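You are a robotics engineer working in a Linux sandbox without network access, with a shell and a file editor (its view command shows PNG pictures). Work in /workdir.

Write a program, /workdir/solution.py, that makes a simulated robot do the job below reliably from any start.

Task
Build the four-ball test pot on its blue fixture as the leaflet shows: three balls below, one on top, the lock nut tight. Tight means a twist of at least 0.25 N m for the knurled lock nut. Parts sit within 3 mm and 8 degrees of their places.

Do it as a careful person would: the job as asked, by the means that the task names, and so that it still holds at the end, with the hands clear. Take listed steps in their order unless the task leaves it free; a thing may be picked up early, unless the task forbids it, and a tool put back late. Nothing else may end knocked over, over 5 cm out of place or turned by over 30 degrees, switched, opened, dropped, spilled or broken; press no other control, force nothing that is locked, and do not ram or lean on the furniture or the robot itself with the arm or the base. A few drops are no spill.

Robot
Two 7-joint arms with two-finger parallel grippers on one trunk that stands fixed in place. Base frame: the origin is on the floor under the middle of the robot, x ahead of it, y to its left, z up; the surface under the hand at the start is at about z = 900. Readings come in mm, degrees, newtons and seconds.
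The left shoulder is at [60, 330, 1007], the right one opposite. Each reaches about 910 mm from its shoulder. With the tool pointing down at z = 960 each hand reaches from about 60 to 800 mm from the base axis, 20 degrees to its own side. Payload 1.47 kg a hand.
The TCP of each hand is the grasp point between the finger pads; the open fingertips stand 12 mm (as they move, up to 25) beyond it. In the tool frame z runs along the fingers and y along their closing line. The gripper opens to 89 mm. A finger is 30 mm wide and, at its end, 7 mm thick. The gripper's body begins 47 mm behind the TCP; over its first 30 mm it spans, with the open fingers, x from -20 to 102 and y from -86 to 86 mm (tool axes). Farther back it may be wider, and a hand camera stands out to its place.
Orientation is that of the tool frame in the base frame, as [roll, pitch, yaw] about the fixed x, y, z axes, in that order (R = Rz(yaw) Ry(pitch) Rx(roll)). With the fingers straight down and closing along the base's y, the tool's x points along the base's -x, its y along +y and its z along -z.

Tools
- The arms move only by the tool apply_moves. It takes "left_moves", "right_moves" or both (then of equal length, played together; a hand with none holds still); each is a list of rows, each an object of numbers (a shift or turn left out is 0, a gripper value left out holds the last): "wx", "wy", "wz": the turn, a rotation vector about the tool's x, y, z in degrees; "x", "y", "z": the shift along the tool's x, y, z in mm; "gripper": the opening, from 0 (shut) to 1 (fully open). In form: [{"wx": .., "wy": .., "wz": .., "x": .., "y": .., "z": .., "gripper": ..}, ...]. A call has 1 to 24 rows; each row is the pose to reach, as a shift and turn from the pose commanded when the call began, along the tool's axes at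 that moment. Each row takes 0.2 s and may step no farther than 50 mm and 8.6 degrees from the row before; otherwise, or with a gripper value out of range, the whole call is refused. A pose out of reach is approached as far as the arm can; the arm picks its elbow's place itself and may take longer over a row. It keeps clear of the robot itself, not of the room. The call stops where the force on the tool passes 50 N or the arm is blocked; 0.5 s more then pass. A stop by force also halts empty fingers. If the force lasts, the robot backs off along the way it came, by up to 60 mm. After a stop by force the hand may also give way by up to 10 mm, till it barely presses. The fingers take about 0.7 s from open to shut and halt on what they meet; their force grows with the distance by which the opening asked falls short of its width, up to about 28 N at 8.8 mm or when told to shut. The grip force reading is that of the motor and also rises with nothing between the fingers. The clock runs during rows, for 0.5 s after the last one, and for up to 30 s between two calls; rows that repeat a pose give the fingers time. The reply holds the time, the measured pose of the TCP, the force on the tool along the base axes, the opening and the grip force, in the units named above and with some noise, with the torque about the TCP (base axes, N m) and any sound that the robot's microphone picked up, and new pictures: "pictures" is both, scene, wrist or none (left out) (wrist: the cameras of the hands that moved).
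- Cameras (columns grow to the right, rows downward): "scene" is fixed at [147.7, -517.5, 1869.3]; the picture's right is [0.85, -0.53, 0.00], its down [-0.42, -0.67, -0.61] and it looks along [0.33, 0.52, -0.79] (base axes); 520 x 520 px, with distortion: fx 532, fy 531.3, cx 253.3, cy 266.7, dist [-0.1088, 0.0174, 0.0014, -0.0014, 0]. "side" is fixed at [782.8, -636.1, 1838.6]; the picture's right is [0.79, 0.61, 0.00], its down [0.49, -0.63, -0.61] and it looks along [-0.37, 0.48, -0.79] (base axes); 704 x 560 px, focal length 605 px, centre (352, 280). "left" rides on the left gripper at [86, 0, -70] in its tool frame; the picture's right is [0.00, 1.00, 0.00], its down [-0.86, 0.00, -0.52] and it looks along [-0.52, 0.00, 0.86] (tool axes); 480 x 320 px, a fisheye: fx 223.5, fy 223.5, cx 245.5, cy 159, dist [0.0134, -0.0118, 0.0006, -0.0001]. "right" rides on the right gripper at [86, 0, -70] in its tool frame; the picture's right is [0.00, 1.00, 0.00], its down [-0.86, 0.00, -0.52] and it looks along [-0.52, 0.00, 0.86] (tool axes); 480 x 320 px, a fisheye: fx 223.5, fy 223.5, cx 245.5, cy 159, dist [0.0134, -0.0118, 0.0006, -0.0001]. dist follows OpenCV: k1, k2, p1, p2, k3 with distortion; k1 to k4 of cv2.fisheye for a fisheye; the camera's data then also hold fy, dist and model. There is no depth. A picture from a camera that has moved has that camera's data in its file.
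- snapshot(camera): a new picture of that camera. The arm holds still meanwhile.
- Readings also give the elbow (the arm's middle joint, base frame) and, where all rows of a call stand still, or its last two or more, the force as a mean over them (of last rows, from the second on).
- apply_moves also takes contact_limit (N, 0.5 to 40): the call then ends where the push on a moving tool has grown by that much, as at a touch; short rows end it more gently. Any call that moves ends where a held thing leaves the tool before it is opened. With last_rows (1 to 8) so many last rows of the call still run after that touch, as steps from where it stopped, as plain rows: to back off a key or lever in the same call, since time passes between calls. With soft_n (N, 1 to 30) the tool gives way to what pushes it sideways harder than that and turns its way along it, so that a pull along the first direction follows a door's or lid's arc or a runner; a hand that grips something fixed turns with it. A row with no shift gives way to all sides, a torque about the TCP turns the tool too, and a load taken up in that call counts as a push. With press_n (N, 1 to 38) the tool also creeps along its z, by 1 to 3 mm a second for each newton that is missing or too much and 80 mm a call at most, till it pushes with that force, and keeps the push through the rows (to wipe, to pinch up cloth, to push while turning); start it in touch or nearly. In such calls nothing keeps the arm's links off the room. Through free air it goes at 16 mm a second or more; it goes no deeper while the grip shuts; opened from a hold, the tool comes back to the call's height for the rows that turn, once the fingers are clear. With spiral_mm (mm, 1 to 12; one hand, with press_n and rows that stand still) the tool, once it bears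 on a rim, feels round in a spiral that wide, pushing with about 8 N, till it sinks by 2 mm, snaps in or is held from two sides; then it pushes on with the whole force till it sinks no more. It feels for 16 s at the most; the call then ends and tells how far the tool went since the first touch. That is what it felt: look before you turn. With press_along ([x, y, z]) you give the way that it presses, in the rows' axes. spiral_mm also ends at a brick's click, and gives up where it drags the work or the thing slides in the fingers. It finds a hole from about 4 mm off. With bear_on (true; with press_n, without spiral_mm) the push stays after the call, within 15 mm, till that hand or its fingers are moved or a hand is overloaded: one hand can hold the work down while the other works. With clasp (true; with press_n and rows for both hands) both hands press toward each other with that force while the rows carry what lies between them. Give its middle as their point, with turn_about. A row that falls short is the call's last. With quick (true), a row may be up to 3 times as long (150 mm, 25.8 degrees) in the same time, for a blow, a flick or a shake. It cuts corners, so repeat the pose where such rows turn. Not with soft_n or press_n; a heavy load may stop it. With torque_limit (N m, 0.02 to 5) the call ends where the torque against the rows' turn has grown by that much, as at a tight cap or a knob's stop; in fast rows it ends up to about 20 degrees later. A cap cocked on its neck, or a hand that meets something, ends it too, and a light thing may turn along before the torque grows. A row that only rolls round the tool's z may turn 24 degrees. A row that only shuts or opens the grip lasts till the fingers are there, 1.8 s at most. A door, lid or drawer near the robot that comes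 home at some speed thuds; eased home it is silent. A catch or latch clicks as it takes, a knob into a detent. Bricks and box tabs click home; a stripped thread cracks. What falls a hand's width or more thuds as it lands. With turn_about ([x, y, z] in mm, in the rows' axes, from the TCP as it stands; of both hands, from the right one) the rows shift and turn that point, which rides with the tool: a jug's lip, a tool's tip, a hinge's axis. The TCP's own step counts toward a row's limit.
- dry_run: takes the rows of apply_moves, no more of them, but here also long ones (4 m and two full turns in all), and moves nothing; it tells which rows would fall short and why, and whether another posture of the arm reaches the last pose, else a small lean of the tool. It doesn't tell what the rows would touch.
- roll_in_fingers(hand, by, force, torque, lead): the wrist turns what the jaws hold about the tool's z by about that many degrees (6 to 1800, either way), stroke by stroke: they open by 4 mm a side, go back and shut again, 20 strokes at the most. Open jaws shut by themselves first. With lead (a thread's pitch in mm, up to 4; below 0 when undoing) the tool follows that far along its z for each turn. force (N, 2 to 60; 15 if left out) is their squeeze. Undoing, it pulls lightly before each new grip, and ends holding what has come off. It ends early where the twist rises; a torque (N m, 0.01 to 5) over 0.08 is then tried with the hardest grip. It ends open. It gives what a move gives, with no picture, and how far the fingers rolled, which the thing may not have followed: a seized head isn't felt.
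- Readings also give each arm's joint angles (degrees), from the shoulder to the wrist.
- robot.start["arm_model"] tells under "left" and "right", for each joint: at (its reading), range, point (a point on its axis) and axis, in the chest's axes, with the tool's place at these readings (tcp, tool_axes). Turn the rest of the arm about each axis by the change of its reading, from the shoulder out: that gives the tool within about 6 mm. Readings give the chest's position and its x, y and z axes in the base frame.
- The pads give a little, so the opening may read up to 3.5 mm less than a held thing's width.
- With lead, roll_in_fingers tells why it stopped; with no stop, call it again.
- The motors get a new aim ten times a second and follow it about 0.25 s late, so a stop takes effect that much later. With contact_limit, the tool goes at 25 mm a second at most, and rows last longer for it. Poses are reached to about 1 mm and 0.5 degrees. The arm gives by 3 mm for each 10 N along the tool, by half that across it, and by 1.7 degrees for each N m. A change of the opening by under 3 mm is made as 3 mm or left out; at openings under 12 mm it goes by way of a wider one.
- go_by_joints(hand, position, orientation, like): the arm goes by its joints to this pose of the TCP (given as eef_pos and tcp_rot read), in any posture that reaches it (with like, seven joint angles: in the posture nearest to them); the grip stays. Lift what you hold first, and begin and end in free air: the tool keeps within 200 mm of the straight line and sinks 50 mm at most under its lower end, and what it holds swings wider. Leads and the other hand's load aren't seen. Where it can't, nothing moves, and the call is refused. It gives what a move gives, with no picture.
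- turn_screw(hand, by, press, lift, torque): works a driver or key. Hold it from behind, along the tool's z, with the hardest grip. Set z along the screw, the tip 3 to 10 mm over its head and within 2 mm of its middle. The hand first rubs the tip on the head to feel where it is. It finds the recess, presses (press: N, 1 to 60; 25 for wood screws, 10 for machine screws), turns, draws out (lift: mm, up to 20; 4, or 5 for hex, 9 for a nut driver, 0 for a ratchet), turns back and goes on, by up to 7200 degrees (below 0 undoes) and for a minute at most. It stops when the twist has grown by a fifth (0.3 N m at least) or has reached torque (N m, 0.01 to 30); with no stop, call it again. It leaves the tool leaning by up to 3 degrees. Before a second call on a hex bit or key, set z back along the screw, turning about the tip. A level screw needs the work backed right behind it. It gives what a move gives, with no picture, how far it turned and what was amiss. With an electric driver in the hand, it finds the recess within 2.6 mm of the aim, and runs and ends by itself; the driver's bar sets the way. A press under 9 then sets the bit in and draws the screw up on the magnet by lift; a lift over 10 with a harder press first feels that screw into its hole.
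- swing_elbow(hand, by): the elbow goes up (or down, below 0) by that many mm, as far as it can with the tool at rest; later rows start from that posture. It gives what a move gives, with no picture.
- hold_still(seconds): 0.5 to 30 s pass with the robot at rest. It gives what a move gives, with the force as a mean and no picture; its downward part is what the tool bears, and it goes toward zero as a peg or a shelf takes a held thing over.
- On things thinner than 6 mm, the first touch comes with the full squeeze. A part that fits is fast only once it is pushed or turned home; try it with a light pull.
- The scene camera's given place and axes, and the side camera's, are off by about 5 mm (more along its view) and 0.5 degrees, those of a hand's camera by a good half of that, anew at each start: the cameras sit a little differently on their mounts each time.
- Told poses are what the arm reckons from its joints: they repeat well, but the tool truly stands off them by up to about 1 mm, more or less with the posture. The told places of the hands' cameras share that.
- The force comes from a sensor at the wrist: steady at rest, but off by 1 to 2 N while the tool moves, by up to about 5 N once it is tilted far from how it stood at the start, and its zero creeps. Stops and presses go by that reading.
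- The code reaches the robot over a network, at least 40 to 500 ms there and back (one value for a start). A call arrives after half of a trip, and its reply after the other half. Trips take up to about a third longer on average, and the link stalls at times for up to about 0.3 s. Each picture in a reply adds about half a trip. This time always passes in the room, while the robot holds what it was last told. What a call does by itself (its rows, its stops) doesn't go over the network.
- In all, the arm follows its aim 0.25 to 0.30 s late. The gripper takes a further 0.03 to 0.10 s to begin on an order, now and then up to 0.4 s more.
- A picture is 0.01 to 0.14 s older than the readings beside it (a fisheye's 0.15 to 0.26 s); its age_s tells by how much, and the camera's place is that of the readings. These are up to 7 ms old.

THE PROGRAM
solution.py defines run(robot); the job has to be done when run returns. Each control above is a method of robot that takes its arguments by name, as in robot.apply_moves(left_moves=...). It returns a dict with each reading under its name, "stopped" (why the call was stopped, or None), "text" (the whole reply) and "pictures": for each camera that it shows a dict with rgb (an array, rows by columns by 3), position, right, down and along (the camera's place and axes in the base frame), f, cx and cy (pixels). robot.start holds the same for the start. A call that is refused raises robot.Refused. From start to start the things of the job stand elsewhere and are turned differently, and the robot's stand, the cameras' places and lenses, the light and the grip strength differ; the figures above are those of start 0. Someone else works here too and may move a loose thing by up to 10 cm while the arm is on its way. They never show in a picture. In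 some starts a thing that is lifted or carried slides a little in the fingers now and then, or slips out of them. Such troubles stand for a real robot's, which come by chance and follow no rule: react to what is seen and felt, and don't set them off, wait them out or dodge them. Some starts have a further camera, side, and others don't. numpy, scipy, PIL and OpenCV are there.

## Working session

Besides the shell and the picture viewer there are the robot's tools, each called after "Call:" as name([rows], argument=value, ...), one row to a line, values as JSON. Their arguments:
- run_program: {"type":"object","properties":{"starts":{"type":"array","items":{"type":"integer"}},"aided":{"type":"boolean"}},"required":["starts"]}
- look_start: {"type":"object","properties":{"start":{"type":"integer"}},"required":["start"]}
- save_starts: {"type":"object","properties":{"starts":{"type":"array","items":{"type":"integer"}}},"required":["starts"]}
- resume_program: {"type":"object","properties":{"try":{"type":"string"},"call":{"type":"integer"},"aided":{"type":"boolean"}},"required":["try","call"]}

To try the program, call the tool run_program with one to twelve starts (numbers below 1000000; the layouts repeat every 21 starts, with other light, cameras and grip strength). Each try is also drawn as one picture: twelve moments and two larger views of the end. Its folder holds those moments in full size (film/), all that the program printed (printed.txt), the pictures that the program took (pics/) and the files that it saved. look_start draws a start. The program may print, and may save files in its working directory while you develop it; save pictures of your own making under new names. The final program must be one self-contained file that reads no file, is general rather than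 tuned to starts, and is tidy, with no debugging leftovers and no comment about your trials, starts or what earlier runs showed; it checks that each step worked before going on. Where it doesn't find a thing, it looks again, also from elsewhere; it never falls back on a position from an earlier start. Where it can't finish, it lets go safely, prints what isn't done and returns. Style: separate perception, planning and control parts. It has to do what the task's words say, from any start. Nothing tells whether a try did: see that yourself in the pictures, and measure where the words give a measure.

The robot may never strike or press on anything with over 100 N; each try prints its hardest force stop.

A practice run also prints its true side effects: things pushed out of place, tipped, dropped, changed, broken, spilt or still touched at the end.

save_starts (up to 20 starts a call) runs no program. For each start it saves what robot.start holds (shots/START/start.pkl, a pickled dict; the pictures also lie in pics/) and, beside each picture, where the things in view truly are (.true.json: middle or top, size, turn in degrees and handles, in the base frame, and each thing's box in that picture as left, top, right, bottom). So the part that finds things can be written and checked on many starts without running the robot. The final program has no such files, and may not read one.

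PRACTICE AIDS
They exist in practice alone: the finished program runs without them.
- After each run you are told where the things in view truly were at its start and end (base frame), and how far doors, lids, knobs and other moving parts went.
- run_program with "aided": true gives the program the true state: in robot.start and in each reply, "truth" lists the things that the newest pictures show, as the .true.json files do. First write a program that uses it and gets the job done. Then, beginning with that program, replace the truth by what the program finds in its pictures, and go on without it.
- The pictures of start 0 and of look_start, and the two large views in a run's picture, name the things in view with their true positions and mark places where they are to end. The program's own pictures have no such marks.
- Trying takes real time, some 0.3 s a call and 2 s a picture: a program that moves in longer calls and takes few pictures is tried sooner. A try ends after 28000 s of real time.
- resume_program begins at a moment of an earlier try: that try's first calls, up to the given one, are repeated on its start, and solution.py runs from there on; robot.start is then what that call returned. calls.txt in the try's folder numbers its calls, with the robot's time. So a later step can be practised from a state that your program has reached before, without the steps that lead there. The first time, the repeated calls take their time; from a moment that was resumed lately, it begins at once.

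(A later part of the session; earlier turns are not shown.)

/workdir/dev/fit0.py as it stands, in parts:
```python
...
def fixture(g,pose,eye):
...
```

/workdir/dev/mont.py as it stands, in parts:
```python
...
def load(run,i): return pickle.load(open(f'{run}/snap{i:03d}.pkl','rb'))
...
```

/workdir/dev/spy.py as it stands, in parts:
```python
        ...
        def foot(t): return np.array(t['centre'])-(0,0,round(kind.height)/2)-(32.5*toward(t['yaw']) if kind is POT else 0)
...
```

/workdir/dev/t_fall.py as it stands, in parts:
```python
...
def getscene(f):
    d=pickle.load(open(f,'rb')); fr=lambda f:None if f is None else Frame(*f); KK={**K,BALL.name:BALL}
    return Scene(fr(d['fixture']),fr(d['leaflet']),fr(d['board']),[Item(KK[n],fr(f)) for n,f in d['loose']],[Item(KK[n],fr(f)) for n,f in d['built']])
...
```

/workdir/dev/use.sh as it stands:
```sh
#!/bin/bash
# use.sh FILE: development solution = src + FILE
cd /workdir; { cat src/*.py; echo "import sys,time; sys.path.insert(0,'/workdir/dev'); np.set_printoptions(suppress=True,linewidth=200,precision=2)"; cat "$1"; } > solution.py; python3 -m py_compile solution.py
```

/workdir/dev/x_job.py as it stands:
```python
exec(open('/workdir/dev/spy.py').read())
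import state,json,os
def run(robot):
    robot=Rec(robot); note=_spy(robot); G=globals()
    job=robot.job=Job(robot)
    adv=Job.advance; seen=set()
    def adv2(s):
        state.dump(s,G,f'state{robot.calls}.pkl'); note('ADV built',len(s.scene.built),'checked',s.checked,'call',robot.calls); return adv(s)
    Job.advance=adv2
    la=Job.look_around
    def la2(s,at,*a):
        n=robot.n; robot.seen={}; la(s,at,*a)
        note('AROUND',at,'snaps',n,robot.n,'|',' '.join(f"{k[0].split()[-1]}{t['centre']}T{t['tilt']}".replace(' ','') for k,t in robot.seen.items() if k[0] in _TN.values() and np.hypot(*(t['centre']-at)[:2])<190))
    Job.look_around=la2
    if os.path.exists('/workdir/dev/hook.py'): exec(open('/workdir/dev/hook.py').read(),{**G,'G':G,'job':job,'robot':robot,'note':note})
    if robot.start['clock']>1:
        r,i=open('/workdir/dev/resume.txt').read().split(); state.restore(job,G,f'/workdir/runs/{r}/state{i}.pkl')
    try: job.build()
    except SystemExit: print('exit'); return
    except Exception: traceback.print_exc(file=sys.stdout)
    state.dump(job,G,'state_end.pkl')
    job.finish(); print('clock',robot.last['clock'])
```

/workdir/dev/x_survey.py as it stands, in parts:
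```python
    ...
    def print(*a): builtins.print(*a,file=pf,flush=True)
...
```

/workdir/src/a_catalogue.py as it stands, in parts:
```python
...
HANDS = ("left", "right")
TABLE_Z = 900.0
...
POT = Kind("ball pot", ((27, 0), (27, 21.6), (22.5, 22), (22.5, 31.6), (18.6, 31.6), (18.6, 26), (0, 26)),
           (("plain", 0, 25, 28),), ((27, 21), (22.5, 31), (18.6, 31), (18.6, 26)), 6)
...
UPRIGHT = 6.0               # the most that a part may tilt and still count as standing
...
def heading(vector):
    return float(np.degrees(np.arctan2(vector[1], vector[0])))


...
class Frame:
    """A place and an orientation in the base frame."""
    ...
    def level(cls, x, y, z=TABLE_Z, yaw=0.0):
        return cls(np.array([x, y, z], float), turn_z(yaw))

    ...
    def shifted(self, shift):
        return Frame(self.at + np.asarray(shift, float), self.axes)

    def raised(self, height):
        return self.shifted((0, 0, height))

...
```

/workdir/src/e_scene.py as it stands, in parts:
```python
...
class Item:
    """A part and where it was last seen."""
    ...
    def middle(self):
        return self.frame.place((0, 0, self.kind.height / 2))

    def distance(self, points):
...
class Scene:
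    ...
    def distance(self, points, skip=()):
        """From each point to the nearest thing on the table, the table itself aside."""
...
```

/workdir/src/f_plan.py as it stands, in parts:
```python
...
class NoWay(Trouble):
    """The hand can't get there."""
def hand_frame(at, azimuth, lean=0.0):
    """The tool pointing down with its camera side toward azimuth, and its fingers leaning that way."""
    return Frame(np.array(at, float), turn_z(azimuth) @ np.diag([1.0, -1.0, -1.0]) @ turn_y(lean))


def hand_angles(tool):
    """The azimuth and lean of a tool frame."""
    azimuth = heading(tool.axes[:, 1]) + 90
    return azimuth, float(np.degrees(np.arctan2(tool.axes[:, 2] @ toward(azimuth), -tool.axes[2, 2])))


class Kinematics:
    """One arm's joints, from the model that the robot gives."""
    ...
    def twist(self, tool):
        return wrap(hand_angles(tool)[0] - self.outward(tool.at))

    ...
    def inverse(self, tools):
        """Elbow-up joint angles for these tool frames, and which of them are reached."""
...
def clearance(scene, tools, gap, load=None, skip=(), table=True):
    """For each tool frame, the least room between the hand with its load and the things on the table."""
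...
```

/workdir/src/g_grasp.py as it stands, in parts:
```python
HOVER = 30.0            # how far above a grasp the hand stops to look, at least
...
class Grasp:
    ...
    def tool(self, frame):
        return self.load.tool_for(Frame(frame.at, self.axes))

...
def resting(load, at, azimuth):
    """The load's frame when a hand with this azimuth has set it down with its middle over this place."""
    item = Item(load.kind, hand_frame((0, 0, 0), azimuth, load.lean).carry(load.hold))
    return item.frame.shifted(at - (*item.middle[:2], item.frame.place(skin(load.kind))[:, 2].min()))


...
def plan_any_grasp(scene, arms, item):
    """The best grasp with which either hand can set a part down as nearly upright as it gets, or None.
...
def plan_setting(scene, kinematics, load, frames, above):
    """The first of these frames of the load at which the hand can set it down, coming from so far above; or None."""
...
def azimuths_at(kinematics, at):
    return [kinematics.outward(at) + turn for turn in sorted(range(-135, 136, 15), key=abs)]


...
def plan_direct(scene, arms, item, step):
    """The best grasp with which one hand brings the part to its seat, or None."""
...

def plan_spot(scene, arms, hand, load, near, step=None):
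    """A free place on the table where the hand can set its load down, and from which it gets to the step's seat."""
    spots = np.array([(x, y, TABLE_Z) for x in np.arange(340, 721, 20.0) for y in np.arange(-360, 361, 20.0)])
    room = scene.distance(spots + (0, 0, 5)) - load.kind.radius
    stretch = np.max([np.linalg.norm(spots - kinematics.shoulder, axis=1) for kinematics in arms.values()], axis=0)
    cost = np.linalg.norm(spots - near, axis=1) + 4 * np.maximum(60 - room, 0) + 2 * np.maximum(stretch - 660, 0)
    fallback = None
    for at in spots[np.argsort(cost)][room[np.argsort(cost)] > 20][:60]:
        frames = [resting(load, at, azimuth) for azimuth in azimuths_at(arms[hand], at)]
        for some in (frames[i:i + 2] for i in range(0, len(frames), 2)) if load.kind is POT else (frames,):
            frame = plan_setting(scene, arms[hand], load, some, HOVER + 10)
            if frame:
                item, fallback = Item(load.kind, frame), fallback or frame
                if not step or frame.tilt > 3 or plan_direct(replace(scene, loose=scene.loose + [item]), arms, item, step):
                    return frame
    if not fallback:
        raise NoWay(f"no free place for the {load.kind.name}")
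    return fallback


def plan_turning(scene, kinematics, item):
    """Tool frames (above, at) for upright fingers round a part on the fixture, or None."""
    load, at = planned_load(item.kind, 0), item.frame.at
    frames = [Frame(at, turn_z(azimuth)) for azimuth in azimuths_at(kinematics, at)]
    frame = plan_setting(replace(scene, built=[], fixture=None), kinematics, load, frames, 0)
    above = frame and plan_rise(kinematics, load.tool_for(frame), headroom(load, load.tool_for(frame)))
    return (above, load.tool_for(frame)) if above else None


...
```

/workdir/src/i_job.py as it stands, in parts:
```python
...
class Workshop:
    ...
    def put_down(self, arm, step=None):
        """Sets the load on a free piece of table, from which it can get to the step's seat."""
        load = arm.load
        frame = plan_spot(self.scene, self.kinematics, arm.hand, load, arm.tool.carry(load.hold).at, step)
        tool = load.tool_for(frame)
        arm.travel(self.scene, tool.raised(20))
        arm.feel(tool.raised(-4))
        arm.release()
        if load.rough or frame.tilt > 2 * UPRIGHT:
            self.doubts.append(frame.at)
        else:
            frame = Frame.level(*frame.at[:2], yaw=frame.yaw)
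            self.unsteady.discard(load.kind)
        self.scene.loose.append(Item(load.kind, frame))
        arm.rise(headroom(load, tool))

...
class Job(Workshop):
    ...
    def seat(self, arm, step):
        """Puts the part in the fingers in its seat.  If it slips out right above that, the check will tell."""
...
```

```bash
cd /workdir && cat > dev/t_tmp.py <<'EOF'
from t_fall import *
for seed in sys.argv[1:]:
    _,st=pickle.load(open(f'v/mock{seed}.pkl','rb')); sc=getscene(f'v/mock{seed}_state.pkl'); st=pickle.load(open(st,'rb')); A={h:Kinematics(st,h) for h in HANDS}
    it=[i for i in sc.loose if i.frame.tilt>6][0]; print(it.kind.name,it.middle,heading(it.frame.axes[:,2]),sc.fixture.at,sc.leaflet.at,sc.board and sc.board.at,[(i.kind.name,i.middle.round()) for i in sc.loose if i is not it])
    g=plan_any_grasp(sc,A,it); print(g.hand,hand_angles(g.tool(it.frame)),g.load.lean,g.cost)
    az=heading(it.frame.axes[:,2])
    for h,k in A.items():
      for a,l in((az,-40),(az+180,50)):
        T=[hand_frame(it.middle,a,l)]; T=[t.shifted(-15*t.axes[:,2]) for t in T]; T+=[T[0].raised(40)]
        print(h,round(a),l,round(k.twist(T[0])),k.inverse(T)[1],k.inverse(T)[0][0].round(),clearance(sc,T,2*it.kind.radius+16,skip=[it],table=False).round())
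EOF
python3 dev/t_tmp.py 112 113
```

```text
ball chuck [ 580.  -100.   910.2] 23.84688475532698 [589.58  69.41 899.95] [787. 164. 900.] [ 491. -146.  900.] []
right (23.846884755326982, 4.999999999999996) 5.0 96.62751475813253
left 24 -40 63 [False False] [ 79. 112.  64.  35. 110. 157. 169.] [ 3. 30.]
left 204 50 -117 [False False] [ 89. 112.  69.  35. 145. 151.  58.] [-1. 23.]
right 24 -40 0 [False False] [ -10.  112.  -83.   35. -124.  172. -169.] [ 3. 30.]
right 204 50 -180 [False False] [ 11.  89. -26.  35.  51. 154. 169.] [-1. 23.]
lock nut [600. -80. 929.] 24.851126054469592 [589.39 118.71 900.  ] [772. 185. 900.] [494. -98. 900.] [('splash collar', array([785., -86., 906.])), ('ball chuck', array([393., -73., 923.]))]
right (24.85112605446959, 4.999999999999996) 5.0 97.10548042511198
left 25 -40 61 [False False] [ 68. 112.  54.  35. 116. 143. 169.] [22. 56.]
left 205 50 -119 [False False] [ 66.  98. 169.  50. 141. 166. 169.] [16. 41.]
right 25 -40 0 [False False] [ 77. 112.  99.  50. 141. 157. 154.] [22. 56.]
right 205 50 -180 [False False] [  1. 112.  21.  35.  79. 150. 169.] [16. 41.]
```

```bash
cd /workdir && python3 - <<'EOF'
def sub(f,a,b):
    s=open(f).read(); assert s.count(a)==1,(f,a,s.count(a)); open(f,'w').write(s.replace(a,b))
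def cut(f,a,b,new=''):
    s=open(f).read(); i=s.index(a); j=s.index(b,i); open(f,'w').write(s[:i]+new+s[j:])
E,F,G,H,J='src/e_scene.py','src/f_plan.py','src/g_grasp.py','src/h_control.py','src/i_job.py'
cut(G,'def plan_spot(','def plan_turning(','''def settled(frame):
    """The frame of a part that was let go on the table: from a small tilt it drops onto its foot."""
    return frame if frame.tilt > 2 * UPRIGHT else Frame.level(*frame.at[:2], yaw=frame.yaw)


def gets_on(scene, arms, item, step):
    """Whether the next grasp can bring the part to the step's seat or, if it is not upright, much nearer to that."""
    scene = replace(scene, loose=scene.loose + [item])
    if item.frame.tilt < UPRIGHT:
        return plan_direct(scene, arms, item, step) is not None
    grasp = plan_any_grasp(scene, arms, item)
    return grasp is not None and resting(grasp.load, item.frame.at, 0).tilt < max(item.frame.tilt - 40, 2 * UPRIGHT)


def plan_spot(scene, arms, hand, load, near, step=None):
    """A free place on the table where the hand can set its load down, and from which it gets on to the step's seat."""
    spots = np.array([(x, y, TABLE_Z) for x in np.arange(340, 721, 20.0) for y in np.arange(-360, 361, 20.0)])
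    room = scene.distance(spots + (0, 0, 5)) - load.kind.radius
    stretch = np.max([np.linalg.norm(spots - kinematics.shoulder, axis=1) for kinematics in arms.values()], axis=0)
    cost = np.linalg.norm(spots - near, axis=1) + 4 * np.maximum(60 - room, 0) + 2 * np.maximum(stretch - 660, 0)
    fallback = None
    for at in spots[np.argsort(cost)][room[np.argsort(cost)] > 20][:60]:
        frames = [resting(load, at, azimuth) for azimuth in azimuths_at(arms[hand], at)]
        turn_matters = load.kind is POT or frames[0].tilt > 2 * UPRIGHT
        for some in ([frame] for frame in frames[::3]) if turn_matters else (frames,):
            frame = plan_setting(scene, arms[hand], load, some, HOVER + 10)
            fallback = fallback or frame
            if frame and (not step or load.rough or gets_on(scene, arms, Item(load.kind, settled(frame)), step)):
                return frame
    if not fallback:
        raise NoWay(f"no free place for the {load.kind.name}")
    return fallback


''')
sub(J,'''            frame = Frame.level(*frame.at[:2], yaw=frame.yaw)
''','')
sub(J,'self.scene.loose.append(Item(load.kind, frame))','self.scene.loose.append(Item(load.kind, settled(frame)))')
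EOF
python3 -c "print(sorted(range(-135, 136, 15), key=abs)[::3])"
(OMP_NUM_THREADS=1 timeout 570 python3 dev/t_mock.py 112 140 t > v/m0.txt 2>&1 &) ; OMP_NUM_THREADS=1 timeout 570 python3 dev/t_mock.py 140 170 t > v/m1.txt 2>&1; cat v/m0.txt v/m1.txt | wc -l;  cat v/m0.txt v/m1.txt | grep -v 'ok 11 [1-5][0-9]s \[\] \[\]' | cut -c1-250
```

```text
[0, -30, 45, -75, 90, -120, 135]
33
128 2 ok 11 27s [] ['unreach [568.  55. 949.]'] 
144 18 FAIL 7 68s [('no hand can take the test ball.', 24)] [] [(array([ 897., -126.,  906.]), 0)]
```

```bash
cd /workdir && dev/use.sh dev/x_job.py && free -m | head -2 && pgrep -fa t_mock
```

```text
               total        used        free      shared  buff/cache   available
Mem:            3984         352        3401          13         466        3632
```

Call:
run_program(starts=[125,132,133,134,135,136,137,138], aided=true)

```text
start 125: the program ran to its end; ended at 576 s after 281 calls; force stops 0; side effects: none; picture: runs/034_start125/film.png
truly, at the start (base frame, mm): bronze thrust disc middle [540.0, 34.0, 904.0], turned -4.0 degrees; steel ball pot middle [540.0, 270.0, 916.0], turned 175.0 degrees; black ball cup middle [614.0, 156.0, 906.0], turned -99.0 degrees; steel test ball middle [496.0, -66.0, 906.0], turned 95.0 degrees; steel test ball middle [639.0, -43.0, 906.0], turned -131.0 degrees; steel test ball middle [766.0, -138.0, 906.0], turned -101.0 degrees; steel test ball middle [456.0, 72.0, 906.0], turned -173.0 degrees; brass clamp ring middle [698.0, -145.0, 905.0], turned -155.0 degrees; black ball chuck middle [696.0, 96.0, 923.0], turned -148.0 degrees; green splash collar middle [755.0, -267.0, 906.0], turned 124.0 degrees; knurled lock nut middle [522.0, -287.0, 918.0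], turned -87.0 degrees
truly, at the end (base frame, mm): bronze thrust disc middle [640.0, 70.0, 916.0], turned 2.0 degrees; steel ball pot middle [641.0, 37.0, 937.0], turned -90.0 degrees; black ball cup middle [641.0, 70.0, 953.0], turned -58.0 degrees; brass clamp ring middle [641.0, 70.0, 960.0], turned -143.0 degrees; black ball chuck middle [639.0, 70.0, 992.0], turned 178.0 degrees; green splash collar middle [640.0, 70.0, 976.0], turned 154.0 degrees; knurled lock nut middle [640.0, 70.0, 962.0], turned -62.0 degrees; pressure gauge middle [545.0, 630.0, 930.0], turned -90.0 degrees; peg board middle [545.0, 700.0, 911.0], turned -90.0 degrees
Trouble: the fingers met something on their way to the test ball.
The test pot is built and its lock nut is tight.
clock 575.9

start 132: the program ran to its end; ended at 611 s after 285 calls; force stops 0; side effects: none; picture: runs/034_start132/film.png
truly, at the start (base frame, mm): bronze thrust disc middle [421.0, -9.0, 904.0], turned -139.0 degrees; steel ball pot middle [552.0, 271.0, 916.0], turned -162.0 degrees; black ball cup middle [475.0, 189.0, 906.0], turned 13.0 degrees; steel test ball middle [556.0, -284.0, 906.0], turned 27.0 degrees; steel test ball middle [489.0, -84.0, 906.0], turned -165.0 degrees; steel test ball middle [588.0, -262.0, 906.0], turned 113.0 degrees; steel test ball middle [638.0, -130.0, 917.0], turned -173.0 degrees; brass clamp ring middle [635.0, -110.0, 905.0], turned -52.0 degrees; black ball chuck middle [595.0, 159.0, 923.0], turned -122.0 degrees; green splash collar middle [754.0, -181.0, 906.0], turned 49.0 degrees; knurled lock nut middle [703.0, 48.0, 918.0], turned 89.0 degrees; ball board middle [527.0, -116.0, 908.0], turned -76.0 degrees
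truly, at the end (base frame, mm): bronze thrust disc middle [590.0, 70.0, 916.0], turned -143.0 degrees; steel ball pot middle [590.0, 37.0, 937.0], turned -89.0 degrees; black ball cup middle [590.0, 70.0, 953.0], turned 41.0 degrees; steel test ball middle [587.0, 76.0, 957.0], turned 90.0 degrees; steel test ball middle [590.0, 70.0, 967.0], turned -147.0 degrees; steel test ball middle [587.0, 64.0, 957.0], turned 176.0 degrees; steel test ball middle [597.0, 70.0, 957.0], turned -105.0 degrees; brass clamp ring middle [590.0, 70.0, 960.0], turned -42.0 degrees; black ball chuck middle [590.0, 69.0, 992.0], turned -101.0 degrees; green splash collar middle [590.0, 70.0, 976.0], turned 74.0 degrees; knurled lock nut middle [590.0, 70.0, 962.0], turned 87.0 degrees; pressure gauge middle [495.0, 630.0, 930.0], turned -90.0 degrees; peg board middle [495.0, 700.0, 911.0], turned -90.0 degrees
The test pot is built and its lock nut is tight.
clock 611.2

start 133: the program ran to its end; ended at 543 s after 281 calls; force stops 0; side effects: none; picture: runs/034_start133/film.png
truly, at the start (base frame, mm): bronze thrust disc middle [686.0, 245.0, 904.0], turned 65.0 degrees; steel ball pot middle [452.0, 327.0, 916.0], turned -130.0 degrees; black ball cup middle [332.0, 49.0, 906.0], turned 16.0 degrees; steel test ball middle [392.0, -52.0, 906.0], turned 50.0 degrees; steel test ball middle [611.0, -250.0, 906.0], turned -138.0 degrees; brass clamp ring middle [472.0, 13.0, 905.0], turned 73.0 degrees; black ball chuck middle [644.0, -161.0, 923.0], turned 172.0 degrees; green splash collar middle [818.0, -187.0, 906.0], turned -38.0 degrees; knurled lock nut middle [673.0, 129.0, 918.0], turned 174.0 degrees
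truly, at the end (base frame, mm): bronze thrust disc middle [590.0, 70.0, 916.0], turned 61.0 degrees; steel ball pot middle [590.0, 38.0, 937.0], turned -90.0 degrees; black ball cup middle [590.0, 70.0, 953.0], turned 22.0 degrees; steel test ball middle [590.0, 70.0, 967.0], turned -114.0 degrees; steel test ball middle [597.0, 69.0, 957.0], turned -168.0 degrees; steel test ball middle [585.0, 65.0, 957.0], turned -10.0 degrees; steel test ball middle [587.0, 77.0, 957.0], turned -125.0 degrees; brass clamp ring middle [590.0, 71.0, 960.0], turned 56.0 degrees; black ball chuck middle [591.0, 69.0, 992.0], turned -167.0 degrees; green splash collar middle [590.0, 70.0, 976.0], turned -16.0 degrees; knurled lock nut middle [590.0, 70.0, 962.0], turned 161.0 degrees; pressure gauge middle [495.0, 630.0, 930.0], turned -90.0 degrees; peg board middle [495.0, 700.0, 911.0], turned -90.0 degrees; ball board middle [490.0, -150.0, 908.0], turned -90.0 degrees
Trouble: the clamp ring is not where it was.
The test pot is built and its lock nut is tight.
clock 543.1

start 134: the program ran to its end; ended at 538 s after 273 calls; force stops 0; side effects: none; picture: runs/034_start134/film.png
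truly, at the start (base frame, mm): bronze thrust disc middle [264.0, 190.0, 904.0], turned 12.0 degrees; steel ball pot middle [570.0, 442.0, 916.0], turned 135.0 degrees; black ball cup middle [682.0, 176.0, 906.0], turned 15.0 degrees; steel test ball middle [523.0, -8.0, 906.0], turned 32.0 degrees; steel test ball middle [573.0, -1.0, 906.0], turned 156.0 degrees; steel test ball middle [724.0, 43.0, 906.0], turned 20.0 degrees; brass clamp ring middle [621.0, -218.0, 905.0], turned -162.0 degrees; black ball chuck middle [393.0, -73.0, 923.0], turned -88.0 degrees; green splash collar middle [786.0, -85.0, 906.0], turned 74.0 degrees; knurled lock nut middle [652.0, -102.0, 918.0], turned -38.0 degrees; ball board middle [490.0, -100.0, 908.0], turned -90.0 degrees
truly, at the end (base frame, mm): bronze thrust disc middle [590.0, 120.0, 916.0], turned -16.0 degrees; steel ball pot middle [590.0, 88.0, 937.0], turned -89.0 degrees; black ball cup middle [590.0, 121.0, 953.0], turned -48.0 degrees; steel test ball middle [586.0, 114.0, 957.0], turned 60.0 degrees; steel test ball middle [587.0, 127.0, 957.0], turned -177.0 degrees; steel test ball middle [590.0, 120.0, 967.0], turned 20.0 degrees; brass clamp ring middle [590.0, 120.0, 960.0], turned -138.0 degrees; black ball chuck middle [589.0, 119.0, 992.0], turned -58.0 degrees; green splash collar middle [590.0, 120.0, 976.0], turned 101.0 degrees; knurled lock nut middle [590.0, 120.0, 962.0], turned -20.0 degrees; pressure gauge middle [495.0, 680.0, 930.0], turned -90.0 degrees; copper gasket middle [495.0, 738.0, 917.0], turned -90.0 degrees; peg board middle [495.0, 750.0, 911.0], turned -90.0 degrees
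The test pot is built and its lock nut is tight.
clock 537.5

start 135: the program ran to its end; ended at 603 s after 283 calls; force stops 0; side effects: none; picture: runs/034_start135/film.png
truly, at the start (base frame, mm): bronze thrust disc middle [689.0, 257.0, 904.0], turned -89.0 degrees; steel ball pot middle [662.0, 396.0, 916.0], turned -14.0 degrees; black ball cup middle [482.0, 247.0, 906.0], turned 147.0 degrees; steel test ball middle [393.0, 144.0, 906.0], turned 38.0 degrees; steel test ball middle [542.0, 247.0, 906.0], turned 107.0 degrees; steel test ball middle [472.0, 186.0, 906.0], turned -32.0 degrees; brass clamp ring middle [561.0, -119.0, 905.0], turned 80.0 degrees; black ball chuck middle [500.0, 135.0, 923.0], turned -116.0 degrees; green splash collar middle [776.0, -149.0, 906.0], turned 10.0 degrees; knurled lock nut middle [613.0, -231.0, 918.0], turned 75.0 degrees; ball board middle [490.0, -50.0, 908.0], turned -90.0 degrees
truly, at the end (base frame, mm): bronze thrust disc middle [590.0, 170.0, 916.0], turned -69.0 degrees; steel ball pot middle [590.0, 137.0, 937.0], turned -89.0 degrees; black ball cup middle [589.0, 170.0, 953.0], turned 141.0 degrees; brass clamp ring middle [589.0, 170.0, 960.0], turned 99.0 degrees; black ball chuck middle [591.0, 169.0, 992.0], turned -108.0 degrees; green splash collar middle [589.0, 170.0, 976.0], turned 39.0 degrees; knurled lock nut middle [590.0, 170.0, 962.0], turned 116.0 degrees; pressure gauge middle [495.0, 730.0, 930.0], turned -90.0 degrees
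The test pot is built and its lock nut is tight.
clock 602.5

start 136: the program ran to its end; ended at 504 s after 250 calls; force stops 0; side effects: none; picture: runs/034_start136/film.png
truly, at the start (base frame, mm): bronze thrust disc middle [541.0, 118.0, 904.0], turned -33.0 degrees; steel ball pot middle [593.0, 279.0, 916.0], turned 121.0 degrees; black ball cup middle [693.0, -6.0, 906.0], turned -169.0 degrees; steel test ball middle [601.0, -101.0, 906.0], turned -21.0 degrees; steel test ball middle [521.0, 142.0, 906.0], turned -28.0 degrees; steel test ball middle [660.0, -355.0, 906.0], turned 53.0 degrees; steel test ball middle [676.0, -293.0, 906.0], turned 137.0 degrees; brass clamp ring middle [668.0, 164.0, 905.0], turned -101.0 degrees; black ball chuck middle [746.0, -184.0, 923.0], turned 75.0 degrees; green splash collar middle [388.0, 62.0, 906.0], turned 41.0 degrees; knurled lock nut middle [667.0, -149.0, 918.0], turned -5.0 degrees; ball board middle [490.0, -200.0, 908.0], turned -90.0 degrees
truly, at the end (base frame, mm): bronze thrust disc middle [590.0, 20.0, 916.0], turned -40.0 degrees; steel ball pot middle [590.0, -13.0, 937.0], turned -90.0 degrees; black ball cup middle [590.0, 20.0, 953.0], turned -161.0 degrees; steel test ball middle [590.0, 20.0, 967.0], turned -74.0 degrees; steel test ball middle [586.0, 26.0, 957.0], turned -48.0 degrees; steel test ball middle [597.0, 20.0, 957.0], turned 79.0 degrees; steel test ball middle [587.0, 13.0, 957.0], turned 168.0 degrees; brass clamp ring middle [590.0, 20.0, 960.0], turned -122.0 degrees; black ball chuck middle [590.0, 18.0, 992.0], turned 96.0 degrees; green splash collar middle [590.0, 20.0, 976.0], turned 50.0 degrees; knurled lock nut middle [590.0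, 20.0, 962.0], turned 12.0 degrees; pressure gauge middle [495.0, 580.0, 930.0], turned -90.0 degrees; peg board middle [495.0, 650.0, 911.0], turned -90.0 degrees; ball board middle [490.0, -200.0, 908.0], turned -90.0 degrees; steel vessel head middle [610.0, 640.0, 925.0], turned -96.0 degrees
The test pot is built and its lock nut is tight.
clock 504.1

start 137: the program ran to its end; ended at 582 s after 288 calls; force stops 0; side effects: none; picture: runs/034_start137/film.png
truly, at the start (base frame, mm): bronze thrust disc middle [665.0, 4.0, 904.0], turned 20.0 degrees; steel ball pot middle [619.0, 484.0, 916.0], turned 40.0 degrees; black ball cup middle [629.0, 268.0, 906.0], turned -35.0 degrees; steel test ball middle [476.0, -183.0, 906.0], turned 162.0 degrees; steel test ball middle [547.0, 237.0, 906.0], turned -121.0 degrees; steel test ball middle [560.0, -30.0, 906.0], turned -139.0 degrees; brass clamp ring middle [434.0, 246.0, 905.0], turned 172.0 degrees; black ball chuck middle [491.0, 85.0, 923.0], turned -172.0 degrees; green splash collar middle [766.0, 0.0, 906.0], turned -11.0 degrees; knurled lock nut middle [846.0, -17.0, 918.0], turned 89.0 degrees; ball board middle [490.0, -50.0, 908.0], turned -90.0 degrees
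truly, at the end (base frame, mm): bronze thrust disc middle [590.0, 170.0, 916.0], turned 31.0 degrees; steel ball pot middle [590.0, 137.0, 937.0], turned -90.0 degrees; black ball cup middle [590.0, 170.0, 953.0], turned -105.0 degrees; brass clamp ring middle [590.0, 170.0, 960.0], turned 161.0 degrees; black ball chuck middle [591.0, 169.0, 992.0], turned -160.0 degrees; green splash collar middle [590.0, 171.0, 976.0], turned 18.0 degrees; knurled lock nut middle [590.0, 170.0, 962.0], turned 82.0 degrees; pressure gauge middle [495.0, 730.0, 930.0], turned -90.0 degrees
The test pot is built and its lock nut is tight.
clock 582.0

start 138: the program ran to its end; ended at 498 s after 264 calls; force stops 0; side effects: none; picture: runs/034_start138/film.png
truly, at the start (base frame, mm): bronze thrust disc middle [494.0, 33.0, 904.0], turned 160.0 degrees; steel ball pot middle [547.0, 265.0, 916.0], turned 48.0 degrees; black ball cup middle [646.0, 356.0, 906.0], turned 1.0 degrees; steel test ball middle [430.0, -141.0, 906.0], turned -174.0 degrees; steel test ball middle [396.0, 87.0, 906.0], turned 163.0 degrees; steel test ball middle [554.0, -167.0, 906.0], turned 175.0 degrees; steel test ball middle [614.0, -216.0, 906.0], turned 162.0 degrees; brass clamp ring middle [553.0, -243.0, 905.0], turned 49.0 degrees; black ball chuck middle [703.0, 76.0, 923.0], turned 129.0 degrees; green splash collar middle [582.0, -63.0, 906.0], turned -25.0 degrees; knurled lock nut middle [728.0, -80.0, 918.0], turned -164.0 degrees; ball board middle [490.0, -100.0, 908.0], turned -90.0 degrees
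truly, at the end (base frame, mm): bronze thrust disc middle [590.0, 120.0, 916.0], turned 170.0 degrees; steel ball pot middle [591.0, 88.0, 937.0], turned -90.0 degrees; black ball cup middle [590.0, 121.0, 953.0], turned -25.0 degrees; steel test ball middle [587.0, 115.0, 957.0], turned -144.0 degrees; steel test ball middle [587.0, 127.0, 957.0], turned 161.0 degrees; steel test ball middle [598.0, 121.0, 957.0], turned -164.0 degrees; steel test ball middle [590.0, 121.0, 967.0], turned -173.0 degrees; brass clamp ring middle [590.0, 121.0, 960.0], turned 68.0 degrees; black ball chuck middle [591.0, 119.0, 992.0], turned 129.0 degrees; green splash collar middle [591.0, 121.0, 976.0], turned -10.0 degrees; knurled lock nut middle [590.0, 120.0, 962.0], turned -152.0 degrees; pressure gauge middle [495.0, 680.0, 930.0], turned -90.0 degrees; peg board middle [495.0, 750.0, 911.0], turned -90.0 degrees
Trouble: the lock nut is not where it was.
The test pot is built and its lock nut is tight.
clock 497.8
```

```bash
cd /workdir; ls; wc -l src/*.py; cat dev/use.sh; cat dev/ev.sh; dev/ev.sh 034_start125 | head -80
```

```text
__pycache__
dev
lay.py
pics
runs
safe_solution_v1.py
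shots
solution.py
src
src_bak1
src_bak2
start0
v
   203 src/a_catalogue.py
   143 src/b_camera.py
   176 src/c_search.py
   252 src/d_fit.py
   323 src/e_scene.py
   223 src/f_plan.py
   263 src/g_grasp.py
   141 src/h_control.py
   424 src/i_job.py
  2148 total
#!/bin/bash
# use.sh FILE: development solution = src + FILE
cd /workdir; { cat src/*.py; echo "import sys,time; sys.path.insert(0,'/workdir/dev'); np.set_printoptions(suppress=True,linewidth=200,precision=2)"; cat "$1"; } > solution.py; python3 -m py_compile solution.py
#!/bin/bash
# ev.sh RUN [N] : events from the first trouble/drop on
grep -h '    #' runs/$1/log.txt | grep -v -E '# (stack|relocate .* true-est|refit_load|is_seated .* True|calibrate|locate_bedded|hollowness)' | sed -E 's/ +/ /g; s/\. / /g; s/\.\]/]/g; s/\[ /[/g; s/\.0,/,/g; s/\.0\]/]/g' | awk '/ADV/{a=$0; next} {if(a){split(a,w," "); printf("@%s/%s c%s\n",w[4],w[6],w[8]); a=""} print}' | cut -c1-${W:-200} | head -${2:-60}
@0/0 c0
 # locate_parts disc[539 34] ring[698 -144] collar[755 -266] nut[521 -287] cup[613 156] pot[572 267] chuck[696 96]
 # locate_balls 0.83[639 -44 900] 0.66[766 -136 900] 0.62[495 -66 900] 0.54[454 74 900] 0.24[591 166 900] 0.24[618 182 900]
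@6/5 c137
 # trio_error -10
 # trio_error -9
@7/7 c161
 # plan_any_grasp test ball T0 right az30 lean15->15.0 gap29 cost23
 # TROUBLE the fingers met something on their way to the test ball [765 -138 900]
@7/7 c166
 # locate_parts collar[755 -267]
 # locate_balls 0.66[766 -137 900] 0.32[794 -150 900] 0.29[798 -112 900] 0.28[586 30 900] 0.27[586 -24 900] 0.26[800 -90 900]
 # locate_balls 0.70[766 -136 900] 0.38[794 -150 900] 0.34[620 8 912] 0.31[678 99 912] 0.28[621 25 912] 0.25[621 45 912]
 # confirm_ball [766 -137 900] -> [766.5 -136.5 900 ] true-est [0 -1 -0.5] tilt 0
 # AROUND [765 -138 900] snaps 40 48 | ball[766,-138,906]T0 collar[755,-267,906]T0
@7/7 c184
 # plan_any_grasp test ball T0 right az60 lean15->15.0 gap29 cost24
@11/10 c272
 # holds_chuck True s0.44 T4.7 dz-0.1 col0.74 n3 true-est [-1.27 -0.22 -0.06] tilt 4
```

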